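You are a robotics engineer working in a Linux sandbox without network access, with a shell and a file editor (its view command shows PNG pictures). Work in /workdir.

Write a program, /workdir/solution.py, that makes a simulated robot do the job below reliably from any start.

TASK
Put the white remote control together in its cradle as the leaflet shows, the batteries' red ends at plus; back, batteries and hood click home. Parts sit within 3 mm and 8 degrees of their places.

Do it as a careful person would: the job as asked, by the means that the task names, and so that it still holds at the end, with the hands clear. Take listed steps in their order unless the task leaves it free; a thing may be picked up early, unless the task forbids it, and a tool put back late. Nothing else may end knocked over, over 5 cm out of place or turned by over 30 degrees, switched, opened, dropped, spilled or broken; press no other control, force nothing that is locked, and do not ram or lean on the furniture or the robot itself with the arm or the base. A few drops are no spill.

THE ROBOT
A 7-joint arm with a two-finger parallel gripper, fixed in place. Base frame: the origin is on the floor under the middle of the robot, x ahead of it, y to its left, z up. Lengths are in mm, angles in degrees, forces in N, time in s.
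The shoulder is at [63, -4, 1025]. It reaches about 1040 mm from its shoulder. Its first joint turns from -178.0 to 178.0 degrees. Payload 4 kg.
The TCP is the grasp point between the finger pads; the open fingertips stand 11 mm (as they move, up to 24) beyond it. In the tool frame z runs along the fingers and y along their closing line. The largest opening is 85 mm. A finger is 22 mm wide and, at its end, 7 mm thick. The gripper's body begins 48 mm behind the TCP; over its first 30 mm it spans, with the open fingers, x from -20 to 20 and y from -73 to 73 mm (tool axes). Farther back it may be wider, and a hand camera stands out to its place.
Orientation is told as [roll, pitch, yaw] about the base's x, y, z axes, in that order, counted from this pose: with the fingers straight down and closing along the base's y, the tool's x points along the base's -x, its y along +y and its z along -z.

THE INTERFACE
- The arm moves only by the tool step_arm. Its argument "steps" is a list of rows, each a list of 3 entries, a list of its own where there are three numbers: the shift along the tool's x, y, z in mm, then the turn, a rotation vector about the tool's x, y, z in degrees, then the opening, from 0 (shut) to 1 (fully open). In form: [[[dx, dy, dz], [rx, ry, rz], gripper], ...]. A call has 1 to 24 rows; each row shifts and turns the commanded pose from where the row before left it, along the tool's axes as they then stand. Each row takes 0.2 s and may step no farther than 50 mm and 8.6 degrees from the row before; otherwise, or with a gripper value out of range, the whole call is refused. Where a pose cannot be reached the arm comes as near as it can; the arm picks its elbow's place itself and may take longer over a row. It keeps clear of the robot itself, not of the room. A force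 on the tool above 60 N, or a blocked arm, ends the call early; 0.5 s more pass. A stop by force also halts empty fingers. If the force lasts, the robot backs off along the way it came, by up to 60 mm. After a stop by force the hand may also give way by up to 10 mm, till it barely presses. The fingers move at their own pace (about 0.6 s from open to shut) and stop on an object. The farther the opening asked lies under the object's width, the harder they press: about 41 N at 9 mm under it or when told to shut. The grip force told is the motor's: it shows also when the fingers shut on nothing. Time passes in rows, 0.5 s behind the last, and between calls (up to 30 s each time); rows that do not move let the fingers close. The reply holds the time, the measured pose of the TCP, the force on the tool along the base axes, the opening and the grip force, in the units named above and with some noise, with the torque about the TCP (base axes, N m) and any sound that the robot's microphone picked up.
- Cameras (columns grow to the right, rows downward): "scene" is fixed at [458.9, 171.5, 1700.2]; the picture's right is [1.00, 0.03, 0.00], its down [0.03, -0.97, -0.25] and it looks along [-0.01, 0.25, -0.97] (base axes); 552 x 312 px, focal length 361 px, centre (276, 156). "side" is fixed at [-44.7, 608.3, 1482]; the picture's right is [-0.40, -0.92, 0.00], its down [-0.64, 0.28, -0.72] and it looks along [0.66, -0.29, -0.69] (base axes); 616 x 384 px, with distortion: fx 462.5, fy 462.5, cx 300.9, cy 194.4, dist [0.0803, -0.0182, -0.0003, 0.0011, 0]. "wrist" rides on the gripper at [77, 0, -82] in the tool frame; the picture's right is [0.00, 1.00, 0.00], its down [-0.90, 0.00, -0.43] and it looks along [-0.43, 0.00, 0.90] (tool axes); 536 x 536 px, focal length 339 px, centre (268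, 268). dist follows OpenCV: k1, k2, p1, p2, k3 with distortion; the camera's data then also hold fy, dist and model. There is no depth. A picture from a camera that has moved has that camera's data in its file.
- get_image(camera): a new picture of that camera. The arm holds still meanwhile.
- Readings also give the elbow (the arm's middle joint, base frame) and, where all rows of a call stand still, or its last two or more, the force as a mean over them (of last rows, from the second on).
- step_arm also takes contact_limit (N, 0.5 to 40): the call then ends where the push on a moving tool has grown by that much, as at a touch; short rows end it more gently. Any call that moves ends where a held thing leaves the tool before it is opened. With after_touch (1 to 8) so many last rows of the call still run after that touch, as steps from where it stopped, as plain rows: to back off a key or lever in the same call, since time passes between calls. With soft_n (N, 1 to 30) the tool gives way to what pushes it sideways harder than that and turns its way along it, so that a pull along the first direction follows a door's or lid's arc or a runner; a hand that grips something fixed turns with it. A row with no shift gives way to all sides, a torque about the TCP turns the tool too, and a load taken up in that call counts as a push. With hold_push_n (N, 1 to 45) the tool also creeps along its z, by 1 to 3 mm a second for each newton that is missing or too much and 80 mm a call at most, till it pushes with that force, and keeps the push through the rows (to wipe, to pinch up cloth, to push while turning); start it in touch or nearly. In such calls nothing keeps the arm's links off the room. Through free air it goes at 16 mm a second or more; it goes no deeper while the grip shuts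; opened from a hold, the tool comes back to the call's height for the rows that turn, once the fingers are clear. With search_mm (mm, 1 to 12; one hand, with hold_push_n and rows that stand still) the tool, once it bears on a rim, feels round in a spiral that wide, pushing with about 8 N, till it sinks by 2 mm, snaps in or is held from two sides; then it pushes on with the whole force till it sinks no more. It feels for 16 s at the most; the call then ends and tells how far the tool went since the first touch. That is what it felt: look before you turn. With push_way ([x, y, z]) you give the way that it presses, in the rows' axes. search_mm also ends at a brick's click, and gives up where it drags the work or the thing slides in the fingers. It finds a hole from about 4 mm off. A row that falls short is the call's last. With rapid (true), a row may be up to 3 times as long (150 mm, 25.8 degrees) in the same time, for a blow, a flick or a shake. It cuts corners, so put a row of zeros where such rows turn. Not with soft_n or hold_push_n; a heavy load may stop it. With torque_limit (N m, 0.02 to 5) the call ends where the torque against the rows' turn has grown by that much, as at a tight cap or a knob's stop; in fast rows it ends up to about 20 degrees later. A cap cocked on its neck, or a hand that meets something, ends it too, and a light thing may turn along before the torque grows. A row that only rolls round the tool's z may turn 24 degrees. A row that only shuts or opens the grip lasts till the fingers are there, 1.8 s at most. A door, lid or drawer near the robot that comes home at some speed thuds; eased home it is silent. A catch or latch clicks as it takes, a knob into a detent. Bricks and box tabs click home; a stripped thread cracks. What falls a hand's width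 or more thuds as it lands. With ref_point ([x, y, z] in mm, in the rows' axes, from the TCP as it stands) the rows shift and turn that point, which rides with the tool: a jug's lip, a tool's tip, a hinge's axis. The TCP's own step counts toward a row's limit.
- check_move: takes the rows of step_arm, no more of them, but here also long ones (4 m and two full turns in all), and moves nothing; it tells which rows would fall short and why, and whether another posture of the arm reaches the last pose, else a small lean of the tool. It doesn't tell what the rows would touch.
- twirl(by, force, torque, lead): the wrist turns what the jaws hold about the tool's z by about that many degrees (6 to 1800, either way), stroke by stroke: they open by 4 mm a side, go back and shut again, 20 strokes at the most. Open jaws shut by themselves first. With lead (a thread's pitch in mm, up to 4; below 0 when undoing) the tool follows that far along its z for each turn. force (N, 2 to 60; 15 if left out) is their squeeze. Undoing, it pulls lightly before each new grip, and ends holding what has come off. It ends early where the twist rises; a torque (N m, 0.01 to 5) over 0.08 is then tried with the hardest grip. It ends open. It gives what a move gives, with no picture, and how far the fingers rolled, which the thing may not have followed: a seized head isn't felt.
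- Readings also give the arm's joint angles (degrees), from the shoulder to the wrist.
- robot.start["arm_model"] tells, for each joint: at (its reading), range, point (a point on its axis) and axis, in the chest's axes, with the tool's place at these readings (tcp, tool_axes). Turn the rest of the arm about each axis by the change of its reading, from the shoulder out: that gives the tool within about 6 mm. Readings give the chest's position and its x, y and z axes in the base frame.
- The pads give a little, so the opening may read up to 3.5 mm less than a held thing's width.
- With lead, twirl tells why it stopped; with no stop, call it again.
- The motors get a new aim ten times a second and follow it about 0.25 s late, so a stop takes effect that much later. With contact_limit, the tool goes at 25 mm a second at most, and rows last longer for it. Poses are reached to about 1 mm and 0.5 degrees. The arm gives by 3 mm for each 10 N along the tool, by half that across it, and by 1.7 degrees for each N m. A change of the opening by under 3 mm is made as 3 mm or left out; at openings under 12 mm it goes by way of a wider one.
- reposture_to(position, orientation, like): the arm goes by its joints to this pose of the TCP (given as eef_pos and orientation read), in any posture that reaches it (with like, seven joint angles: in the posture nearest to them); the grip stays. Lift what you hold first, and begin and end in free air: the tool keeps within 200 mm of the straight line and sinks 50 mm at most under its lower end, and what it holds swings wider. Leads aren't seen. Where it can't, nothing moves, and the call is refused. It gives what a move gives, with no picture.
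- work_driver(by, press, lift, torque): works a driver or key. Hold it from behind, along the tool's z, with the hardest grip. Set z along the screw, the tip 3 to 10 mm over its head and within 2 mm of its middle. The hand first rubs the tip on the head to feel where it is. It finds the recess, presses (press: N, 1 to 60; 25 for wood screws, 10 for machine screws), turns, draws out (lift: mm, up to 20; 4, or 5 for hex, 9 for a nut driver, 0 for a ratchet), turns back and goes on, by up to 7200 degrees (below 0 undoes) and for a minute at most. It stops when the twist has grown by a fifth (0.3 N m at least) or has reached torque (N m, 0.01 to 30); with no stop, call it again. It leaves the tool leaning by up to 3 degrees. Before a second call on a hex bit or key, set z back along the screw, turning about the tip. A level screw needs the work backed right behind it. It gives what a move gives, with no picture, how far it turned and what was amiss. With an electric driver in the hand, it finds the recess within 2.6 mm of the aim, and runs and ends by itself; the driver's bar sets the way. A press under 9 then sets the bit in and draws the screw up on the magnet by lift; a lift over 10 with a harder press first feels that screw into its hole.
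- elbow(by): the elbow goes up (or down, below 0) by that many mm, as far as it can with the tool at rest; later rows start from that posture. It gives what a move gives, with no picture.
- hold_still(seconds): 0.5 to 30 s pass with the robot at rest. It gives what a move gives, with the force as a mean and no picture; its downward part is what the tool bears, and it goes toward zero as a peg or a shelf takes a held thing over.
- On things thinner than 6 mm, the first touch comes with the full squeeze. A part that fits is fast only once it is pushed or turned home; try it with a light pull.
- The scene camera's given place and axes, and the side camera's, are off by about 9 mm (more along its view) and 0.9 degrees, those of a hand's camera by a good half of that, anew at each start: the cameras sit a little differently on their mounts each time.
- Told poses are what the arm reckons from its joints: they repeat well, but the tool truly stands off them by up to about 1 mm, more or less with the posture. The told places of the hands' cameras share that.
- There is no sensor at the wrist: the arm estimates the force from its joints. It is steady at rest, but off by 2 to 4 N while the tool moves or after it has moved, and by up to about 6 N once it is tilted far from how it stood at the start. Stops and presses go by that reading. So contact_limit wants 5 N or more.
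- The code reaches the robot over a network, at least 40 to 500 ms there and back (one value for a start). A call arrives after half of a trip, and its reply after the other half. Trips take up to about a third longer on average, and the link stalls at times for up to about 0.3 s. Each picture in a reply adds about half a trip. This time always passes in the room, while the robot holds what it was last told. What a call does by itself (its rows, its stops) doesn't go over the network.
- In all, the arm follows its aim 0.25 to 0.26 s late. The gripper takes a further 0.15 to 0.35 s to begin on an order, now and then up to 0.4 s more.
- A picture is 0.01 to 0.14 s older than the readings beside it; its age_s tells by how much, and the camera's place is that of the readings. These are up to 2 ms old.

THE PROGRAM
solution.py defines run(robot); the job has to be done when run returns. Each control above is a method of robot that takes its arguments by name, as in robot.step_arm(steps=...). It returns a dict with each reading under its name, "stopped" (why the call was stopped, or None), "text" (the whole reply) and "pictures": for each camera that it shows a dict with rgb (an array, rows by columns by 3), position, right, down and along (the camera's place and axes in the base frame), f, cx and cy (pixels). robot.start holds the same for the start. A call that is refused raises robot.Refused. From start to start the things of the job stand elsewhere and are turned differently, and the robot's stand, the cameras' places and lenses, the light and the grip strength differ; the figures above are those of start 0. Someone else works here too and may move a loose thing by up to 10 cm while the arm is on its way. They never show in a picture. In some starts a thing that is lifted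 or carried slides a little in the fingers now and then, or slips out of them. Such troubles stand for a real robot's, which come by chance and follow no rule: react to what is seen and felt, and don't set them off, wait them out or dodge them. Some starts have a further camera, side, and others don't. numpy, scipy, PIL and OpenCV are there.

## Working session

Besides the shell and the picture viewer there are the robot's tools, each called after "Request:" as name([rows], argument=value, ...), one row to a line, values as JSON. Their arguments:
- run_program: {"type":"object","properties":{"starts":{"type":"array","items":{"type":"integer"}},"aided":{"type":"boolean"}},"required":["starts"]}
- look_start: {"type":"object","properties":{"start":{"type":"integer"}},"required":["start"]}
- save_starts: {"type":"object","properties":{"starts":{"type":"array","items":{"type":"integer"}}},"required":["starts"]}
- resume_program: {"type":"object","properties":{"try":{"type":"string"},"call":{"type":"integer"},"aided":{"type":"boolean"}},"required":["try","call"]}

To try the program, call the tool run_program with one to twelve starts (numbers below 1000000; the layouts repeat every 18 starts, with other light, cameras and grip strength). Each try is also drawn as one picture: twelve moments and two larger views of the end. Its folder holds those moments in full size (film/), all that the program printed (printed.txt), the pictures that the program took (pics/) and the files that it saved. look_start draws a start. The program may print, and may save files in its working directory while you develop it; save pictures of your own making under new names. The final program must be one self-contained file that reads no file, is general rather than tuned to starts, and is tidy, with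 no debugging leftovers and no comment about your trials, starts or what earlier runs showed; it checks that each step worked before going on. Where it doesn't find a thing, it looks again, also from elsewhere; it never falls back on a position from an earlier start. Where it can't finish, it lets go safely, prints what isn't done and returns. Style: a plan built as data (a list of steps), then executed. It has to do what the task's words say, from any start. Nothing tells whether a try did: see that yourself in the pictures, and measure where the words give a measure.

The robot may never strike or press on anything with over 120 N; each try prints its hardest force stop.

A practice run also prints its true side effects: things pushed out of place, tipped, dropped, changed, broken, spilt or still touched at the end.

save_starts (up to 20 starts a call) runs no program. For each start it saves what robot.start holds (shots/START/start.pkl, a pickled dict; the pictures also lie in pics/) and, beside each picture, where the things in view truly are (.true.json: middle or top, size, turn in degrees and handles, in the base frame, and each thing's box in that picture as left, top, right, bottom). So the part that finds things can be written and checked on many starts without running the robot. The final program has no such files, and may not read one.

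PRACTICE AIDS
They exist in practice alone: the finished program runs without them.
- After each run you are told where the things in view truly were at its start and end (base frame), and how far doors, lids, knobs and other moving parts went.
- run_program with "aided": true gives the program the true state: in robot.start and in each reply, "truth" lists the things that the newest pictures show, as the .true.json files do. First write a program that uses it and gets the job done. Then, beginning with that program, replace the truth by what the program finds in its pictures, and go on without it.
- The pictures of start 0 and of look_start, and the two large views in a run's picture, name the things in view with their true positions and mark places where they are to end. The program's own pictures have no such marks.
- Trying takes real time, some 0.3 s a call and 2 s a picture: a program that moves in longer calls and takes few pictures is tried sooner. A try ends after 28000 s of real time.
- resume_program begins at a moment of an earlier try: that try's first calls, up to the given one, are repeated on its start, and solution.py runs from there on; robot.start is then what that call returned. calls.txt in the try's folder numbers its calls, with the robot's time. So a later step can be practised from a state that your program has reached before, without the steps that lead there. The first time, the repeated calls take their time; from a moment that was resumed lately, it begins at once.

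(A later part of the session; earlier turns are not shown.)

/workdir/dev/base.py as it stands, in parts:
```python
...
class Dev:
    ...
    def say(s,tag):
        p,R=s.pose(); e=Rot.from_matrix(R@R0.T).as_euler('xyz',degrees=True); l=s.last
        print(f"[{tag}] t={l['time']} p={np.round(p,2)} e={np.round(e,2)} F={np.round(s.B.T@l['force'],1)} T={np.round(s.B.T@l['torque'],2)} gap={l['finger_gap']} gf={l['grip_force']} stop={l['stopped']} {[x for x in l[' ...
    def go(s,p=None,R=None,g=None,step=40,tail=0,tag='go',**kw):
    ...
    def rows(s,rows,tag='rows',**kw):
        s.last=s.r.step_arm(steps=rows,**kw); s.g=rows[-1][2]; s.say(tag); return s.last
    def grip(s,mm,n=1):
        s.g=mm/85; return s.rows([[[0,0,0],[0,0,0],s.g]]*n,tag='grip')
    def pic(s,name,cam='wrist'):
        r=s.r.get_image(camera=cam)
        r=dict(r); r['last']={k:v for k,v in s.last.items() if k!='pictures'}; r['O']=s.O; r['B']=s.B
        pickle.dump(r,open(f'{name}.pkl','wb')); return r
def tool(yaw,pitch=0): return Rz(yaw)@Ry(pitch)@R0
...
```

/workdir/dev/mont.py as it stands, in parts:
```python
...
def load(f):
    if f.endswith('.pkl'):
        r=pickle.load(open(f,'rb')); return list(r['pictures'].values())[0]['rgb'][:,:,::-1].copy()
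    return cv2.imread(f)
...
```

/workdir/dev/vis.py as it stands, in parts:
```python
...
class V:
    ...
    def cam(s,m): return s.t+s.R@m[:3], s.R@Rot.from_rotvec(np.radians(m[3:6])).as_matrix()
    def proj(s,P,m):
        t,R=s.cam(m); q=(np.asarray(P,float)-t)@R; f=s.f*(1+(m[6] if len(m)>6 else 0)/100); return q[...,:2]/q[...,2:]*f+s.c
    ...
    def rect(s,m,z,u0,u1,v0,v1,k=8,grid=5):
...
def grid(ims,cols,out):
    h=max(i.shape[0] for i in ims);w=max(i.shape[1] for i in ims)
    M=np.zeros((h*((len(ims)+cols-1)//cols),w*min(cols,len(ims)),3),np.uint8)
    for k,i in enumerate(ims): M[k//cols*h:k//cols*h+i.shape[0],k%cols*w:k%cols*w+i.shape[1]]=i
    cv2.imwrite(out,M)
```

View /workdir/pics/m.png

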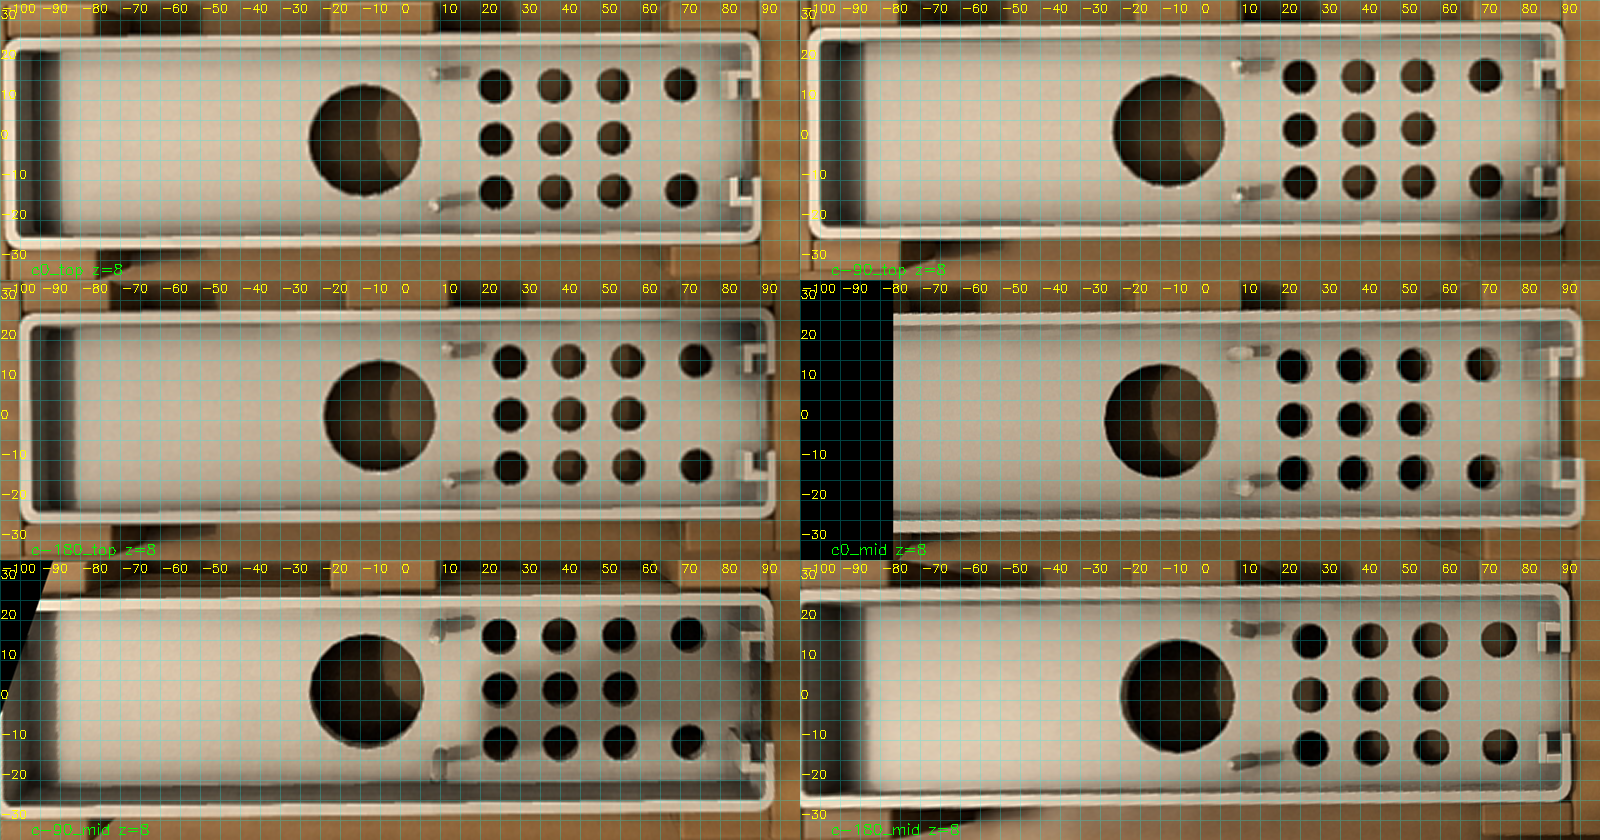

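```bash
cd /workdir && cat >> dev/vis.py <<'E'
def find_edges(v,m,P,N,rng,chan=None,minstr=3):
    """value falls along N"""
    a=v.proj(P,m); b=v.proj(P+N*.1,m); T=np.cross([0,0,1.],N); t=v.proj(P+T*.1,m)-a; t/=np.linalg.norm(t,axis=1,keepdims=True)+1e-12
    n=np.stack([t[:,1],-t[:,0]],1); n*=np.sign(((b-a)*n).sum(1))[:,None]
    s=np.arange(-rng-.5,rng+.51,.5); pts=a[:,None]+n[:,None]*s[None,:,None]
    img=v.gray if chan is None else cv2.GaussianBlur(v.rgb.astype(np.float32)@np.array(chan,np.float32),(0,0),.7)
    val=map_coordinates(img,[pts[...,1],pts[...,0]],order=3,mode='nearest')
    g=val[:,:-2]-val[:,2:]; k=np.clip(g.argmax(1),1,g.shape[1]-2); i=np.arange(len(k))
    g0,g1,g2=g[i,k-1],g[i,k],g[i,k+1]; off=np.clip(.5*(g0-g2)/np.minimum(g0-2*g1+g2,-1e-6),-1,1)
    d=s[1:-1][k]+off*.5
    ok=(g1>minstr)&(g1>=g0)&(g1>=g2)&(a>4).all(1)&(a<531).all(1)&~((a[:,1]>320)&((a[:,0]<150)|(a[:,0]>390)))&(a[:,1]<490)
    return a+n*d[:,None],n,ok
def circ(c,r,z,n=16):
    a=np.arange(n)*2*np.pi/n+.1; N=np.stack([np.cos(a),np.sin(a),0*a],1); return np.array([c[0],c[1],z])+N*r,N
def seg(a,b,z,nrm,n=12):
    t=(np.arange(n)+.5)/n; P=np.array([*a,z])+np.outer(t,[b[0]-a[0],b[1]-a[1],0]); return P,np.tile([*nrm,0.],(n,1))
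def place(P,N,x,y,yaw):
    c,s=np.cos(np.radians(yaw)),np.sin(np.radians(yaw)); R=np.array([[c,-s,0],[s,c,0],[0,0,1]]); return P@R.T+[x,y,0],N@R.T
def facing(v,m,P,N): return ((v.cam(m)[0]-P)*N).sum(1)>0
def bundle(views,feats,par,free,m,pert=None,rngs=(8,4,2.5,2,2),fit_m=True,sig=(.4,.06),verbose=True):
    """feats(par,v,m)->list of (name,P,N,chan)"""
    pert=pert if pert is not None else {}
    for v in views: pert.setdefault(v.name,np.zeros(6))
    M=lambda m,p: np.r_[m[:6]+p,m[6:]]
    for rng in rngs:
        obs=[]
        for v in views:
            mm=M(m,pert[v.name]); fs=feats(par,v,mm); o=[find_edges(v,mm,P,N,rng,ch) for _,P,N,ch in fs]
            obs.append([np.concatenate(x) for x in zip(*o)]+[np.concatenate([[f[0]]*len(f[1]) for f in fs]),mm])
        nf=len(free); nm=len(m) if fit_m else 0
        def unpack(x):
            p=dict(par); p.update(zip(free,x[:nf])); return p,(x[nf:nf+nm] if fit_m else m),x[nf+nm:].reshape(-1,6)
        def res(x,split=False):
            p,m1,pe=unpack(x); out=[]
            for v,(e,n,ok,_,mm),q in zip(views,obs,pe):
                P=np.concatenate([f[1] for f in feats(p,v,mm)]); out.append((((v.proj(P,M(m1,q))-e)*n).sum(1))[ok])
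            if split: return out
            r=np.concatenate(out)/.3; r=np.sign(r)*np.sqrt(np.log1p(r*r))
            return np.r_[r*.5,(pe/np.repeat(sig,3)).ravel(),(x[:nf]-x0[:nf])*.1]
        x0=np.r_[[par[k] for k in free],m if fit_m else [],np.concatenate([pert[v.name] for v in views])]
        from scipy.sparse import lil_matrix
        sz=[o[2].sum() for o in obs]; S=lil_matrix((sum(sz)+6*len(views)+nf,len(x0)),dtype=int); S[:,:nf+nm]=1; a=0
        for i,k in enumerate(sz):
            S[a:a+k,nf+nm+6*i:nf+nm+6*i+6]=1; a+=k; S[sum(sz)+6*i:sum(sz)+6*i+6,nf+nm+6*i:nf+nm+6*i+6]=1
        from scipy.optimize._numdiff import approx_derivative,group_columns
        gc=group_columns(S)
        x=least_squares(res,x0,jac=lambda x:approx_derivative(res,x,'2-point',abs_step=1e-5,sparsity=(S.tocsr(),gc)).toarray(),max_nfev=12).x
        par,m,pe=unpack(x)
        for v,q in zip(views,pe): pert[v.name]=q
    rs=res(x,True)
    if verbose:
        print('m',np.round(m,3)); print({k:round(float(par[k]),2) for k in free})
        names=np.concatenate([o[3][o[2]] for o in obs]); r=np.concatenate(rs)
        print(' '.join(f'{k}:{(names==k).sum()}/{np.median(r[names==k]):.2f}/{np.median(abs(r[names==k])):.2f}' for k in dict.fromkeys(names)))
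    return par,m,pert,rs
E
cat > /tmp/c2.py <<'E'
import sys; sys.path.insert(0,'/workdir/dev')
from vis import *
Vs={v.name:v for v in map(V,sorted(glob.glob('/workdir/runs/005_start4/*.pkl')))}
par=dict(x=0,y=0,yaw=0,z=8,th=1.6,h0=24,h1=39,h2=54,h3=71,hv=13.3,hr=4.3,bx=-9,br=14,L=86,W=24,zr=16)
def feats(p,v,m):
    F=[]
    def hole(nm,c,r,n):
        P,N=place(*circ(c,r,p['z'],n),p['x'],p['y'],p['yaw']); P[facing(v,m,P*[1,1,0],-N),2]-=p['th']; F.append((nm,P,-N,None))
    for k in range(4):
        for j in (-1,0,1):
            if (k,j)!=(3,0): hole('h',(p[f'h{k}'],j*p['hv']),p['hr'],12)
    hole('big',(p['bx'],0),p['br'],36)
    return F
views=[v for n,v in Vs.items() if n[0]=='c' and 'end' not in n]
par,m,pert,rs=bundle(views,feats,par,['x','y','yaw','z'],np.zeros(6),rngs=(12,8,4),sig=(.1,.02))
par,m,pert,rs=bundle(views,feats,par,'x y yaw z th h1 h2 h3 hv hr bx br'.split(),np.r_[m,0],pert,rngs=(3,2,2))
for v,r in zip(views,rs): print(v.name,len(r),np.round(np.median(abs(r)),2),np.round(pert[v.name],2))
pickle.dump((par,m,pert),open('/tmp/cal4.pkl','wb'))
E
time python3 /tmp/c2.py
```

```text
m [ 1.539  0.633  2.592 -0.349 -0.318  0.894]
{'x': 0.81, 'y': 0.78, 'yaw': -0.46, 'z': 9.19}
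h:1447/0.11/0.56 big:388/0.18/1.07
m [ 0.854  2.012 12.57   0.094 -0.101  0.541 -1.012]
{'x': 1.38, 'y': 0.54, 'yaw': -0.07, 'z': 8.18, 'th': -0.1, 'h1': 37.98, 'h2': 51.97, 'h3': 67.94, 'hv': 12.49, 'hr': 4.05, 'bx': -6.94, 'br': 13.19}
h:1486/-0.03/0.11 big:414/-0.02/0.12
c-180_low 166 0.12 [-0.03  0.12  0.02 -0.01 -0.   -0.  ]
c-180_mid 168 0.12 [-0.01 -0.12  0.01  0.01 -0.01  0.03]
c-180_slot 168 0.1 [ 0.04  0.08  0.03 -0.01 -0.    0.02]
c-180_top 168 0.11 [ 0.02  0.12 -0.16 -0.01  0.    0.  ]
c-90_low 146 0.11 [ 0.02 -0.04 -0.06 -0.01 -0.   -0.01]
c-90_mid 163 0.09 [ 0.04 -0.15  0.04  0.01  0.   -0.01]
c-90_slot 162 0.15 [-0.02 -0.08  0.02  0.01 -0.   -0.  ]
c-90_top 168 0.11 [ 0.06  0.1   0.01 -0.01  0.01 -0.01]
c0_low 158 0.08 [ 0.02  0.01  0.11  0.    0.01 -0.01]
c0_mid 135 0.13 [-0.09  0.06  0.24  0.01 -0.   -0.  ]
c0_slot 130 0.14 [ 0.08 -0.04 -0.16  0.01  0.01 -0.01]
c0_top 168 0.12 [-0.14 -0.05 -0.1   0.   -0.01  0.  ]
real	0m14.992s
user	0m22.297s
sys	0m0.116s
```

```bash
cd /workdir && cat >> /tmp/c2.py <<'E'
print('f fixed')
par,m,pert,rs=bundle(views,feats,par,'x y yaw z th h1 h2 h3 hv hr bx br'.split(),m[:6],pert,rngs=(3,2,2))
for v,r in zip(views,rs): print(v.name,len(r),np.round(np.median(abs(r)),2),np.round(pert[v.name],2))
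pickle.dump((par,m,pert),open('/tmp/cal4b.pkl','wb'))
E
python3 /tmp/c2.py | tail -16
```

```text
f fixed
m [ 0.772  1.736 12.285  0.018 -0.077  0.503]
{'x': 1.42, 'y': 0.5, 'yaw': -0.02, 'z': 8.0, 'th': -0.09, 'h1': 37.88, 'h2': 51.79, 'h3': 67.65, 'hv': 12.4, 'hr': 4.02, 'bx': -6.74, 'br': 13.11}
h:1499/-0.02/0.11 big:414/-0.03/0.12
c-180_low 166 0.11 [-0.02  0.08  0.04 -0.01  0.   -0.  ]
c-180_mid 168 0.12 [ 0.03 -0.18  0.06  0.01 -0.01  0.02]
c-180_slot 168 0.11 [ 0.05  0.29  0.04 -0.03 -0.    0.01]
c-180_top 168 0.11 [ 0.03  0.07 -0.29 -0.    0.    0.  ]
c-90_low 146 0.11 [-0.01 -0.11 -0.12  0.   -0.   -0.01]
c-90_mid 163 0.09 [ 0.12 -0.14  0.03  0.01  0.01 -0.02]
c-90_slot 162 0.15 [-0.22 -0.07  0.06  0.01 -0.01  0.  ]
c-90_top 168 0.11 [ 0.12  0.12 -0.1  -0.01  0.01 -0.01]
c0_low 159 0.09 [ 0.03 -0.07  0.31  0.01  0.01 -0.01]
c0_mid 134 0.13 [-0.09  0.13  0.29  0.01 -0.   -0.  ]
c0_slot 143 0.16 [ 0.12 -0.13 -0.1   0.01  0.01 -0.01]
c0_top 168 0.12 [-0.16  0.01 -0.22 -0.   -0.01  0.  ]
```

```bash
cd /workdir && cat > /tmp/c3.py <<'E'
import sys; sys.path.insert(0,'/workdir/dev')
from vis import *
Vs={v.name:v for v in map(V,sorted(glob.glob('/workdir/runs/005_start4/*.pkl')))}
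par,m,pert=pickle.load(open('/tmp/cal4.pkl','rb'))
grid([Vs[n].rect(m,16,55,100,-32,32,k=12) for n in ['c0_slot','c-90_slot','c-180_slot']]+[Vs[n].rect(m,z,125,165,-15,25,k=12) for n,z in [('win0',14),('win-90',14),('win-180',14)]],3,'/workdir/pics/m.png')
grid([Vs[n].rect(m,z,32,102,-130,-70,k=9) for z in (6,14) for n in ['bay0','bay-90','bay-180']],3,'/workdir/pics/m2.png')
E
python3 /tmp/c3.py
```

```text
(no output)
```

View /workdir/pics/m.png

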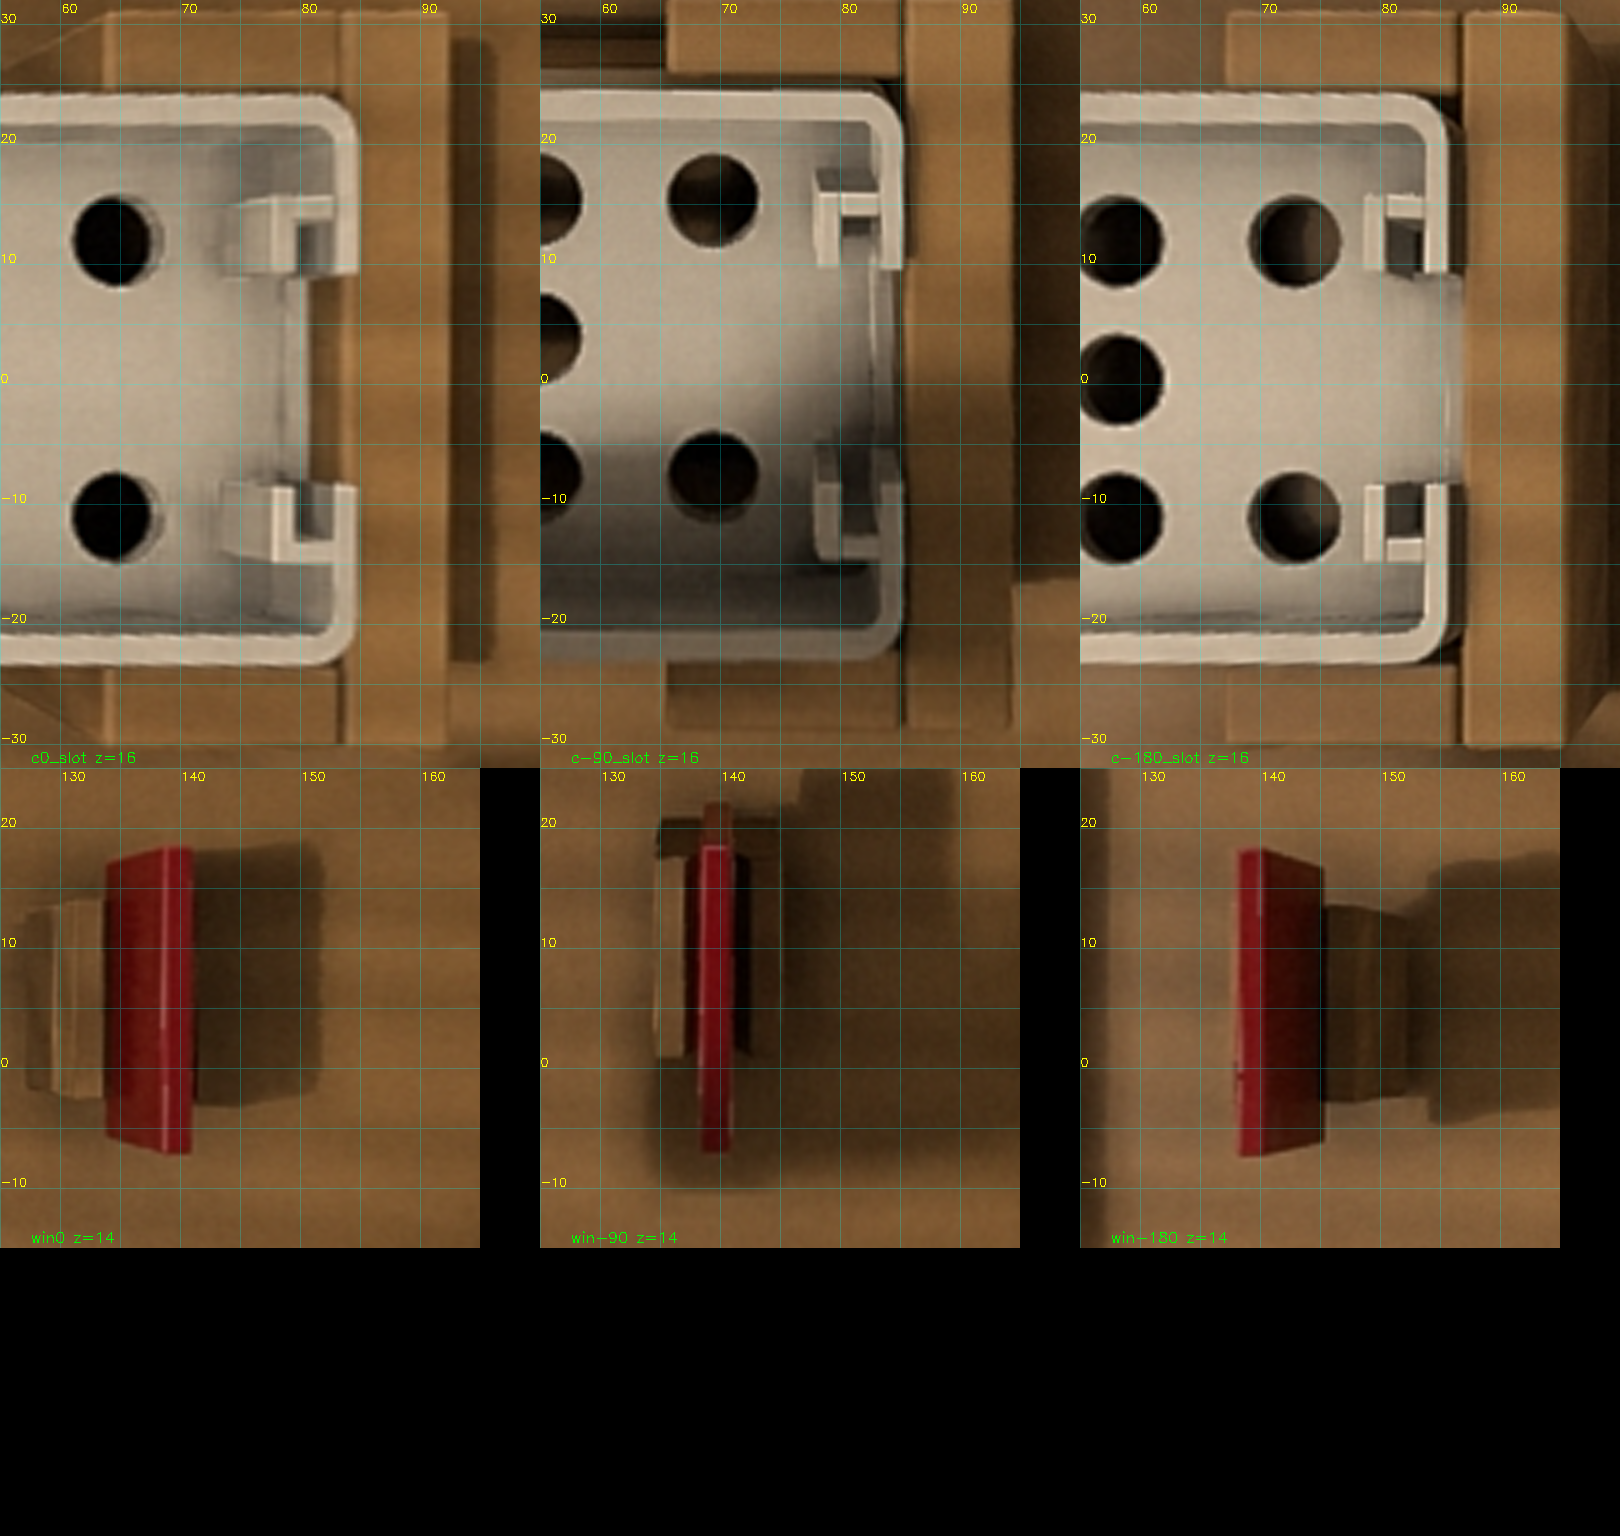

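View /workdir/pics/m2.png

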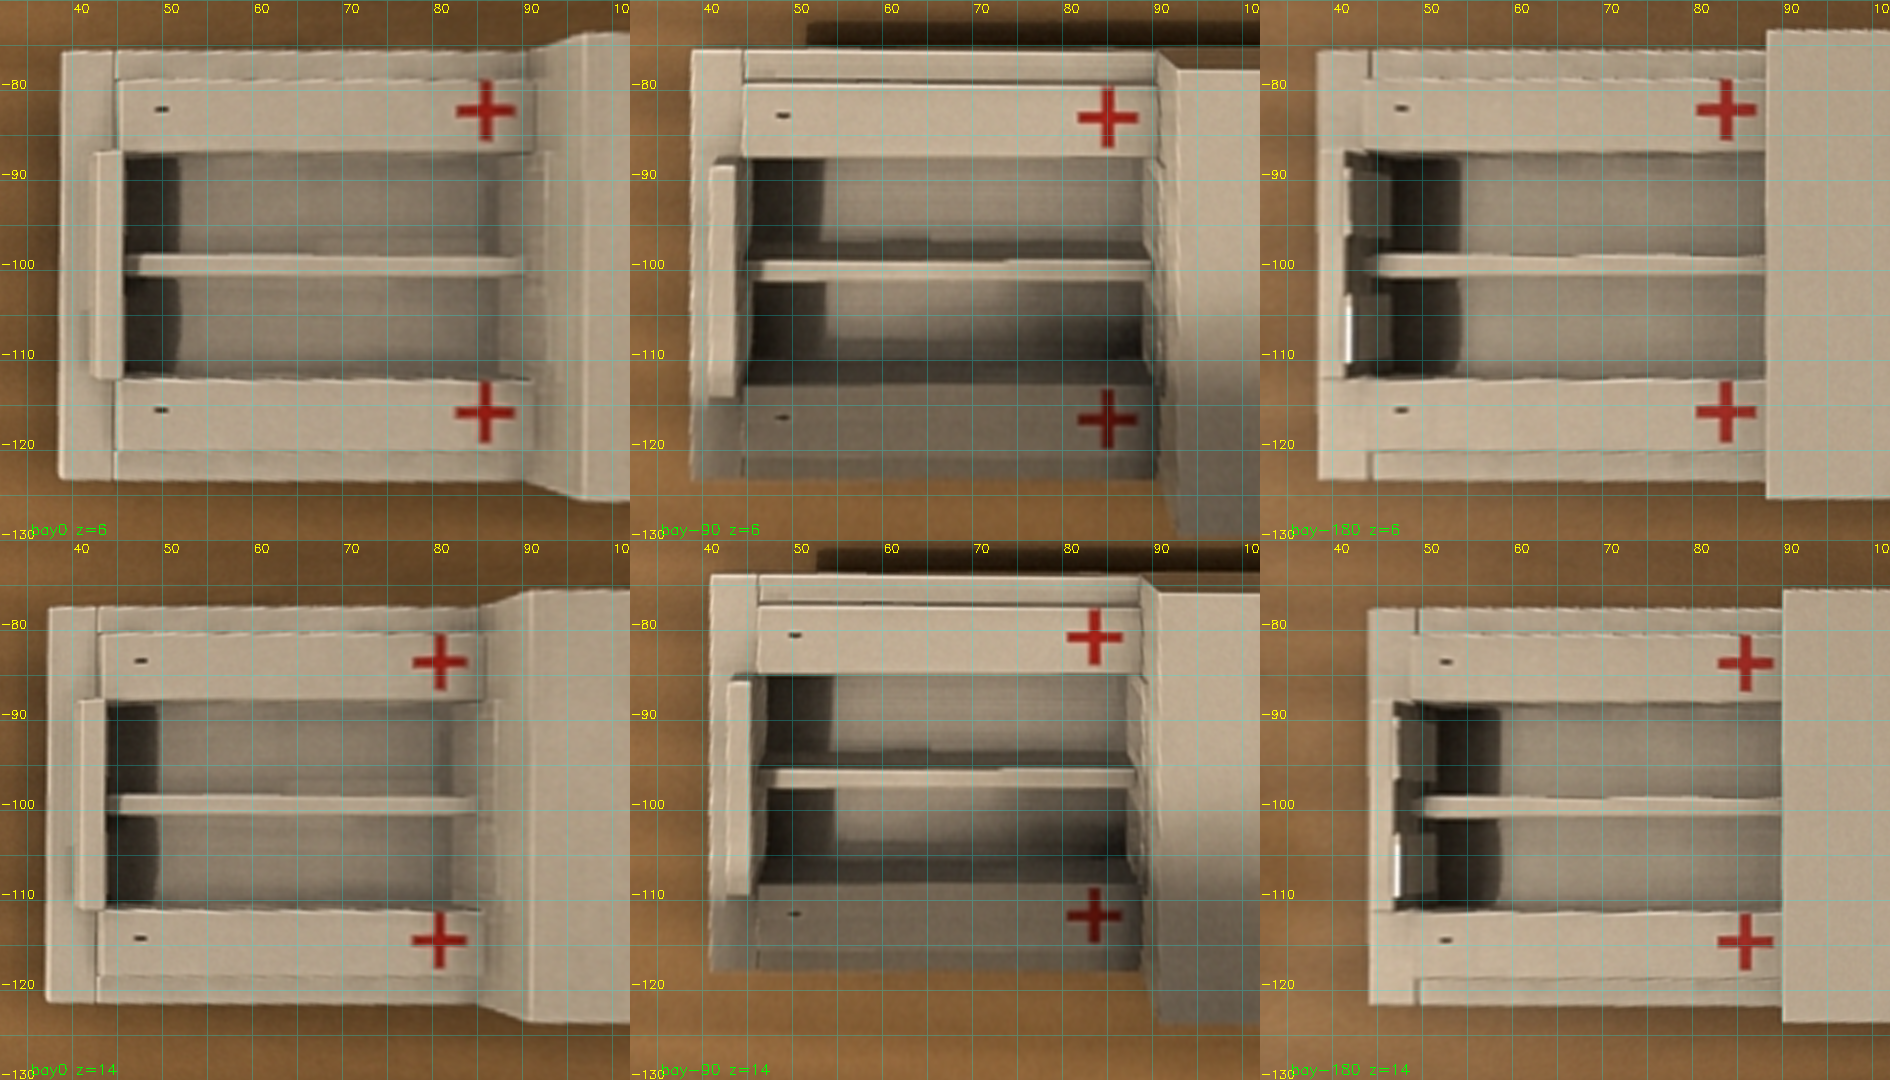

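```bash
cd /workdir && cat > /tmp/c3.py <<'E'
import sys; sys.path.insert(0,'/workdir/dev')
from vis import *
Vs={v.name:v for v in map(V,sorted(glob.glob('/workdir/runs/005_start4/*.pkl')))}
par,m,pert=pickle.load(open('/tmp/cal4.pkl','rb'))
a=[Vs[n].rect(m,7.6,-242,-128,-20,30,k=5) for n in ['pcb0','pcb-90','pcb-180']]
a+=[Vs[n].rect(m,8.3,-230,-90,-130,-80,k=4) for n in ['mat0','mat-90','rock-180']]
a+=[Vs[n].rect(m,8,-62,2,-132,-78,k=5) for n in ['hood0','hood-90','hood-180']]
a+=[Vs[n].rect(m,5,175,235,-32,42,k=5) for n in ['bat0','bat-90','bat-180']]
grid(a,3,'/workdir/pics/m.png')
E
python3 /tmp/c3.py
```

```text
(no output)
```

View /workdir/pics/m.png

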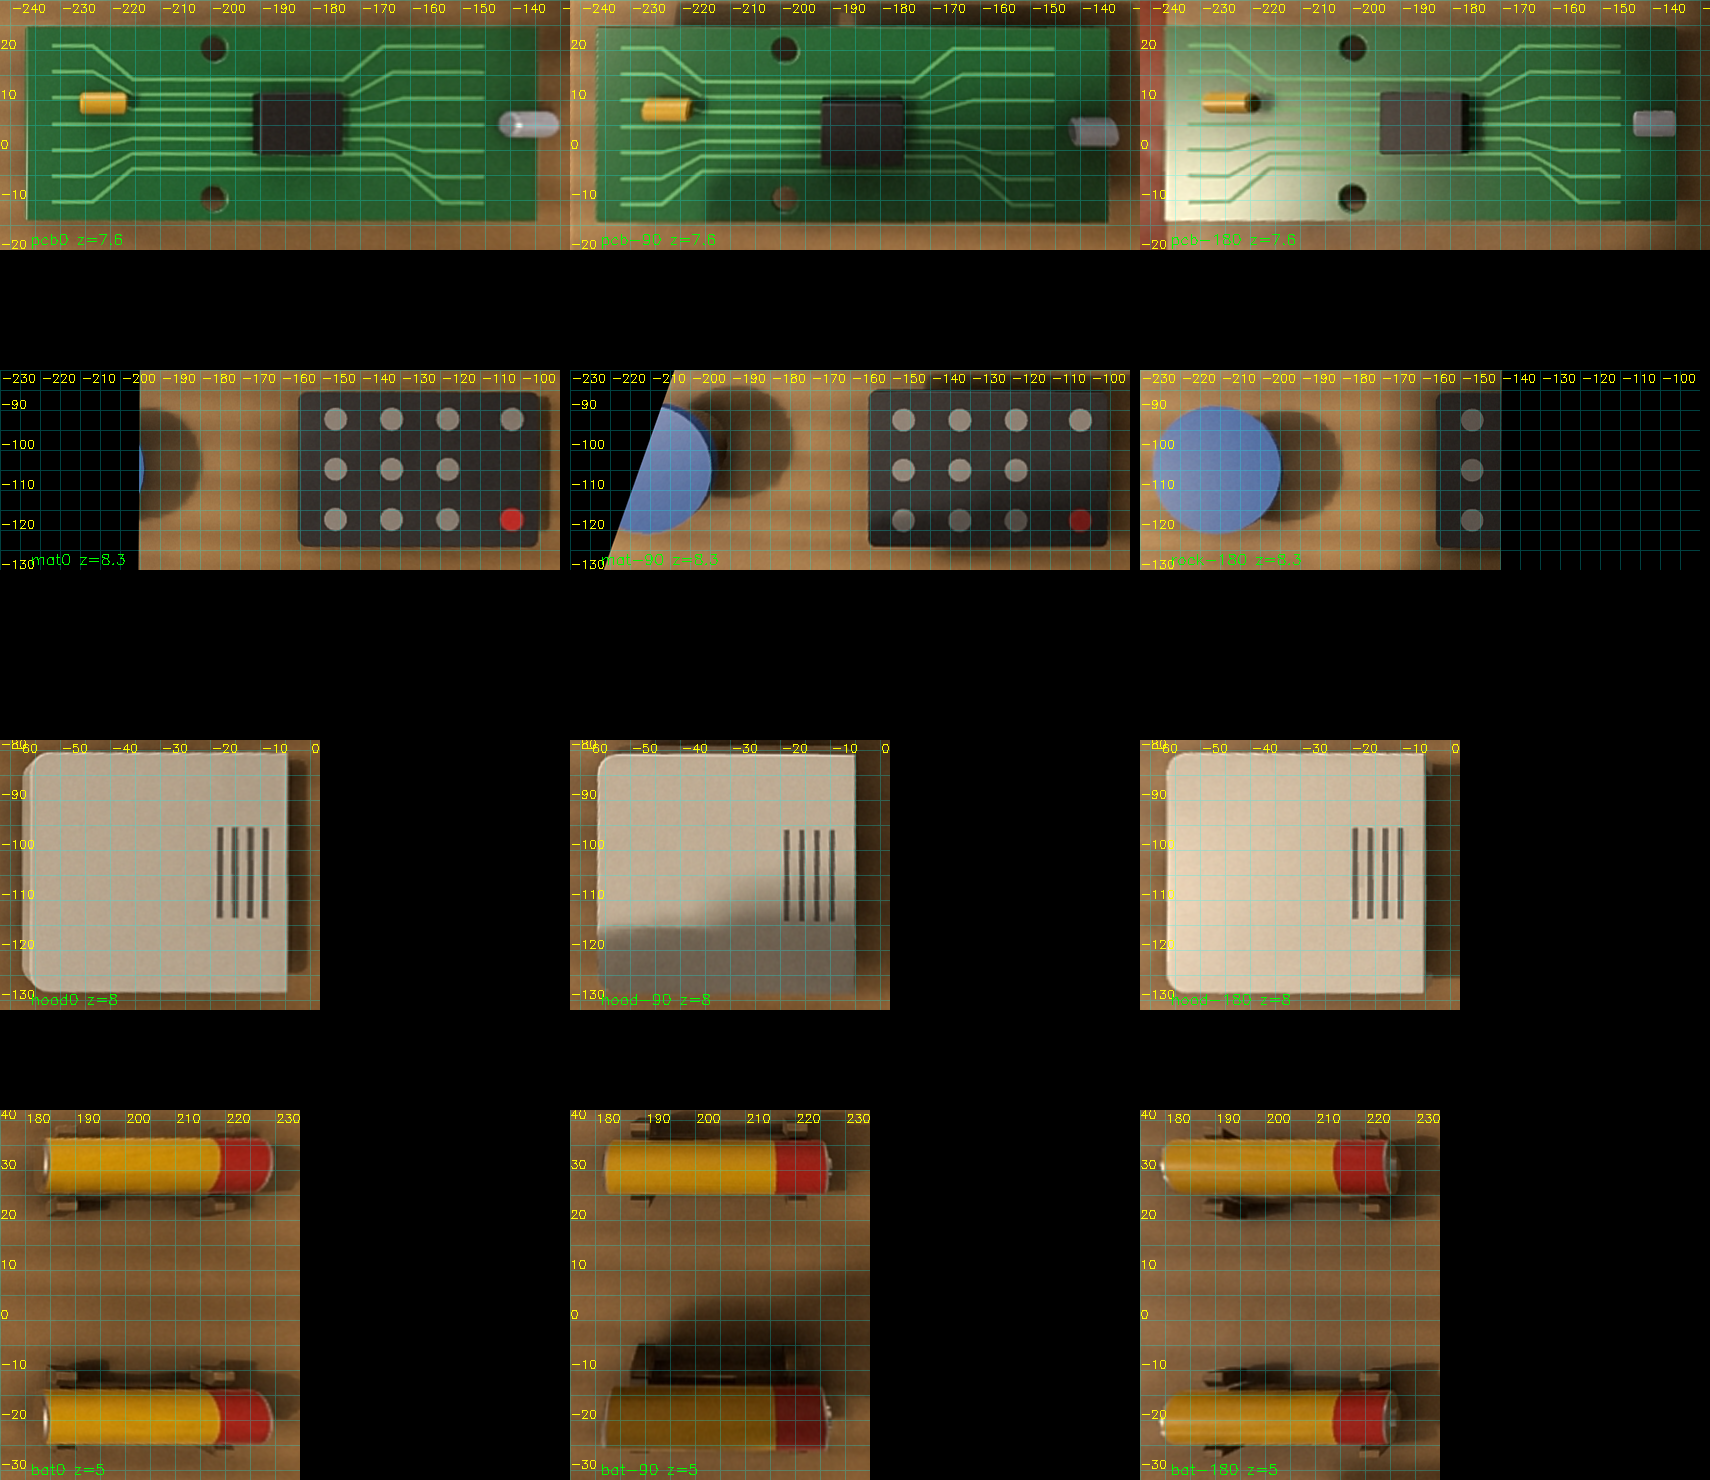

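```bash
cd /workdir && cat > /tmp/c4.py <<'E'
import sys; sys.path.insert(0,'/workdir/dev')
from vis import *
Vs={v.name:v for v in map(V,sorted(glob.glob('/workdir/runs/005_start4/*.pkl')))}
_,m,pert=pickle.load(open('/tmp/cal4.pkl','rb'))
BL=(0,0,1);
def rectf(F,nm,p,pose,x0,x1,hw,z,ch,sign=1,mar=4,v=None,m=None,far=True,sides='lrtb',n=10):
    for k,(a,b,nr) in dict(l=((x0,-hw+mar),(x0,hw-mar),(-1,0)),r=((x1,-hw+mar),(x1,hw-mar),(1,0)),t=((x0+mar,hw),(x1-mar,hw),(0,1)),b=((x0+mar,-hw),(x1-mar,-hw),(0,-1))).items():
        if k in sides:
            P,N=place(*seg(a,b,z,nr,n),*pose)
            P0,N0=place(*seg(a,b,z,nr,n),*pose)
            keep=~facing(v,m,np.round(P0/3)*3,N0) if far else np.ones(n,bool)
            F.append((nm+k,P,N*sign,ch,keep))
def wrap(f):
    cache={}
    def g(p,v,m):
        F=f(p,v,m); 
        if v.name not in cache: cache[v.name]=[x[4] if len(x)>4 else slice(None) for x in F]
        return [(x[0],x[1][k],x[2][k],x[3]) for x,k in zip(F,cache[v.name]) if len(x[1][k])]
    return g
def shell(p,v,m):
    F=[];pose=p['x'],p['y'],p['yaw']
    def hole(nm,c,r,n):
        P,N=place(*circ(c,r,p['z'],n),*pose); d=v.cam(m)[0]-P; d/=np.linalg.norm(d,axis=1,keepdims=True); F.append((nm,P,-N,None,(d*N).sum(1)>-.08))
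    for k in range(4):
        for j in (-1,0,1):
            if (k,j)!=(3,0): hole('h',(p[f'h{k}'],j*p['hv']),p['hr'],12)
    hole('big',(p['bx'],0),p['br'],36)
    rectf(F,'rim',p,pose,-p['L'],p['L'],p['W'],p['zr'],BL,v=v,m=m,sides='ltb',n=24,mar=6)
    for s in (-1,1):
        P,N=place(*seg((p['L'],s*11),(p['L'],s*19),p['zr'],(1,0),6),*pose); F.append(('rimr',P,N,BL,~facing(v,m,P,N)))
    return F
def mat(p,v,m):
    F=[];pose=p['mx'],p['my'],p['myaw']
    for k in range(4):
        for j in (-1,0,1):
            if (k,j)!=(3,0): F.append(('dot',*place(*circ((p[f'd{k}'],j*p['dv']),p['dr'],p['mz'],8),*pose),(1,0,0)))
    rectf(F,'mat',p,pose,-p['mL'],p['mL'],p['mW'],p['mz'],(1,0,0),-1,v=v,m=m)
    return F
def rock(p,v,m):
    P,N=circ((p['rx'],p['ry']),p['rr'],p['rz'],40); return [('rock',P,N,(-1,0,1),~facing(v,m,P,N))]
def pcb(p,v,m):
    F=[];pose=p['px'],p['py'],p['pyaw']
    rectf(F,'pcb',p,pose,-p['pL'],p['pL'],p['pW'],p['pz'],(1,0,0),-1,v=v,m=m,n=14)
    for s in (-1,1):
        P,N=place(*circ((p['phx'],s*p['phv']),p['phr'],p['pz'],16),*pose); F.append(('ph',P,-N,(0,1,0),facing(v,m,P,N)))
    return F
def hood(p,v,m):
    F=[];pose=p['hx'],p['hy'],p['hyaw']
    rectf(F,'hood',p,pose,-p['hL'],p['hL'],p['hW'],p['hz'],BL,v=v,m=m,mar=6)
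    rectf(F,'str',p,pose,p['s0'],p['s1'],p['sw'],p['hz'],None,-1,v=v,m=m,mar=1,far=False,sides='lr')
    return F
def back(p,v,m):
    F=[];pose=p['kx'],p['ky'],p['kyaw']
    rectf(F,'back',p,pose,p['k1'],p['kL'],p['kW'],p['kz'],BL,v=v,m=m,mar=6,sides='rtb',n=24)
    rectf(F,'bay',p,pose,-p['kL'],p['k1'],p['kW2'],p['kz2'],BL,v=v,m=m,mar=6,sides='ltb')
    for s in (-1,1):
        for d in (-1,1):
            for e in (-1,1):
                c=np.array([p['plx'],s*p['ply']])
                F.append(('plus',*place(*seg(c+[e*1.2,d*p['plw']],c+[e*2.8,d*p['plw']],p['plz'],(0,-d),2),*pose),(0,1,0)))
                F.append(('plus',*place(*seg(c+[d*p['plw'],e*1.2],c+[d*p['plw'],e*2.8],p['plz'],(-d,0),2),*pose),(0,1,0)))
    return F
def allf(p,v,m):
    n=v.name
    if n[0]=='c': return shell(p,v,m)
    for k,f in dict(mat=mat,rock=rock,pcb=pcb,hood=hood,bay=back,nose=back).items():
        if n.startswith(k): return f(p,v,m)
par=dict(x=-.7,y=.5,yaw=0,z=8.1,h0=26,h1=40,h2=54,h3=70,hv=12.5,hr=4.05,bx=-5,br=13.2,L=86,W=24,zr=16,
 mx=-125.5,my=-105,myaw=0,mz=8.3,d0=-20.8,d1=-6.8,d2=7.2,d3=23.3,dv=12.5,dr=2.9,mL=30,mW=19.4,rx=-210.7,ry=-105,rr=16,rz=8.3,
 px=-185.7,py=5.2,pyaw=0,pz=7.6,pL=51,pW=19.4,phx=-13.7,phv=15,phr=2.6,hx=-30.5,hy=-104.6,hyaw=0,hz=8,hL=25.8,hW=24,s0=12,s1=22,sw=9,
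 kx=124.4,ky=-99.6,kyaw=0,k1=-34,kL=86,kW=24,kz=14,kW2=24,kz2=6,plx=-42,ply=16.7,plz=7,plw=.5)
views=[v for n,v in Vs.items() if not n.startswith(('bat','win')) and 'side' not in n and n!='pcb-180']
feats=wrap(allf)
par,m,pert,rs=bundle(views,feats,par,[k for k in par],m,pert,rngs=(2.5,2,1.5),sig=(.3,.04))
print([ (v.name,np.round(pert[v.name][:3],1).tolist()) for v in views])
pickle.dump((par,m,pert),open('/workdir/dev/cal4.pkl','wb'))
E
time python3 /tmp/c4.py
```

```text
m [ 0.677  1.819 11.094  0.034 -0.027  0.453 -0.025]
{'x': -0.63, 'y': 0.46, 'yaw': 0.02, 'z': 8.1, 'h0': 25.97, 'h1': 39.98, 'h2': 54.02, 'h3': 70.05, 'hv': 12.51, 'hr': 4.07, 'bx': -5.03, 'br': 13.24, 'L': 86.1, 'W': 24.09, 'zr': 15.09, 'mx': -125.45, 'my': -104.79, 'myaw': 0.02, 'mz': 8.89, 'd0': -21.05, 'd1': -7.04, 'd2': 6.96, 'd3': 22.97, 'dv': 12.51, 'dr': 2.84, 'mL': 29.78, 'mW': 19.37, 'rx': -210.55, 'ry': -104.87, 'rr': 15.98, 'rz': 8.85, 'px': -185.69, 'py': 5.19, 'pyaw': 0.01, 'pz': 7.91, 'pL': 51.0, 'pW': 19.4, 'phx': -13.66, 'phv': 15.09, 'phr': 2.67, 'hx': -30.63, 'hy': -104.49, 'hyaw': 0.04, 'hz': 8.75, 'hL': 25.59, 'hW': 23.93, 's0': 11.49, 's1': 21.61, 'sw': 9.52, 'kx': 124.49, 'ky': -99.37, 'kyaw': 0.0, 'k1': -32.83, 'kL': 86.24, 'kW': 24.01, 'kz': 14.63, 'kW2': 24.14, 'kz2': 5.39, 'plx': -39.92, 'ply': 16.62, 'plz': 7.14, 'plw': 0.65}
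backt:71/0.02/0.07 backb:87/-0.01/0.07 bayl:20/0.00/0.12 bayt:26/-0.00/0.09 bayb:33/0.01/0.11 plus:53/0.01/0.10 riml:158/0.00/0.09 rimt:232/-0.01/0.11 rimb:289/-0.00/0.08 h:998/-0.01/0.08 big:247/-0.02/0.13 rimr:120/0.01/0.07 hoodl:20/0.02/0.10 hoodt:20/0.01/0.08 hoodb:30/0.02/0.09 strl:30/0.00/0.07 strr:30/-0.02/0.14 hoodr:20/0.07/0.15 dot:264/-0.00/0.05 matl:20/-0.03/0.17 matt:20/-0.02/0.05 matb:30/-0.01/0.16 matr:15/0.00/0.17 backr:48/0.01/0.07 pcbl:28/-0.02/0.13 pcbr:23/-0.01/0.22 pcbb:28/-0.02/0.07 ph:30/0.03/0.21 pcbt:14/-0.01/0.07 rock:74/0.01/0.06
[('bay-180', [-0.1, -0.2, -0.1]), ('bay-90', [-0.3, 0.1, 0.3]), ('bay0', [0.2, 0.0, -0.0]), ('c-180_end', [-0.1, -0.1, 0.0]), ('c-180_low', [-0.0, 0.1, 0.2]), ('c-180_mid', [0.0, -0.0, -0.1]), ('c-180_slot', [0.0, 0.1, -0.0]), ('c-180_top', [0.0, 0.1, -0.3]), ('c-90_end', [0.2, -0.1, 0.1]), ('c-90_low', [0.0, -0.1, -0.2]), ('c-90_mid', [0.0, -0.1, -0.0]), ('c-90_slot', [0.1, -0.0, 0.1]), ('c-90_top', [-0.0, 0.1, 0.1]), ('c0_end', [-0.0, -0.1, -0.1]), ('c0_low', [0.0, 0.0, 0.2]), ('c0_mid', [-0.1, -0.0, 0.1]), ('c0_slot', [0.1, 0.0, 0.0]), ('c0_top', [-0.2, -0.1, -0.0]), ('hood-180', [-0.1, 0.0, -0.1]), ('hood-90', [0.1, 0.0, 0.2]), ('hood0', [0.0, -0.1, -0.1]), ('mat-180', [-0.0, 0.0, -0.1]), ('mat-90', [0.1, 0.1, 0.1]), ('mat0', [0.1, -0.1, -0.1]), ('nose-180', [0.0, 0.1, -0.2]), ('nose-90', [-0.1, -0.0, 0.0]), ('nose0', [-0.0, 0.1, -0.0]), ('pcb-90', [-0.0, -0.1, 0.1]), ('pcb0', [-0.0, 0.0, -0.1]), ('rock-180', [-0.0, 0.0, -0.0]), ('rock-90', [0.1, 0.0, 0.0]), ('rock0', [0.0, -0.1, 0.0])]
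real	1m2.370s
user	1m9.739s
sys	0m0.183s
```

```bash
cd /workdir && cat > dev/e3.py <<'E'
def run(robot):
    d=Dev(robot,O=[413.66,385.36,780]); d.say('start')
    d.go([-60,-55,100],tool(0))
    T=np.array([-60,-55,50.])
    d.go(T,tool(0))
    Z=[[0,0,0],[0,0,0],1]
    d.rows([Z],'still'); d.rows([Z]*3,'still')
    for i in range(5): d.go(T,tool(0),tag='fix')
    for i in range(6): d.rows([[[.2,0,0],[0,0,0],1]],'x+.2')
    for i in range(6): d.rows([[[0,.3,0],[0,0,0],1]],'y+.3')
    for i in range(4): d.rows([[[0,0,1],[0,0,0],1]],'z+1')
    for i in range(4): d.rows([[[0,0,0],[0,0,.2],1]],'rz+.2')
    for gap in (85,60,48,39,32,20,10,3,0):
        d.go([-100,-55,35],tool(-90)); d.grip(gap); d.pic(f'gap{gap}')
        d.go([-100,-55,-5],tool(-90),step=2,contact_limit=6,tag='touch')
        d.rows([[[0,0,0],[0,0,0],d.g]]*3,'rest')
    d.go([-100,-55,60],tool(-90))
E
cat dev/base.py dev/e3.py > solution.py
```

```text
(no output)
```

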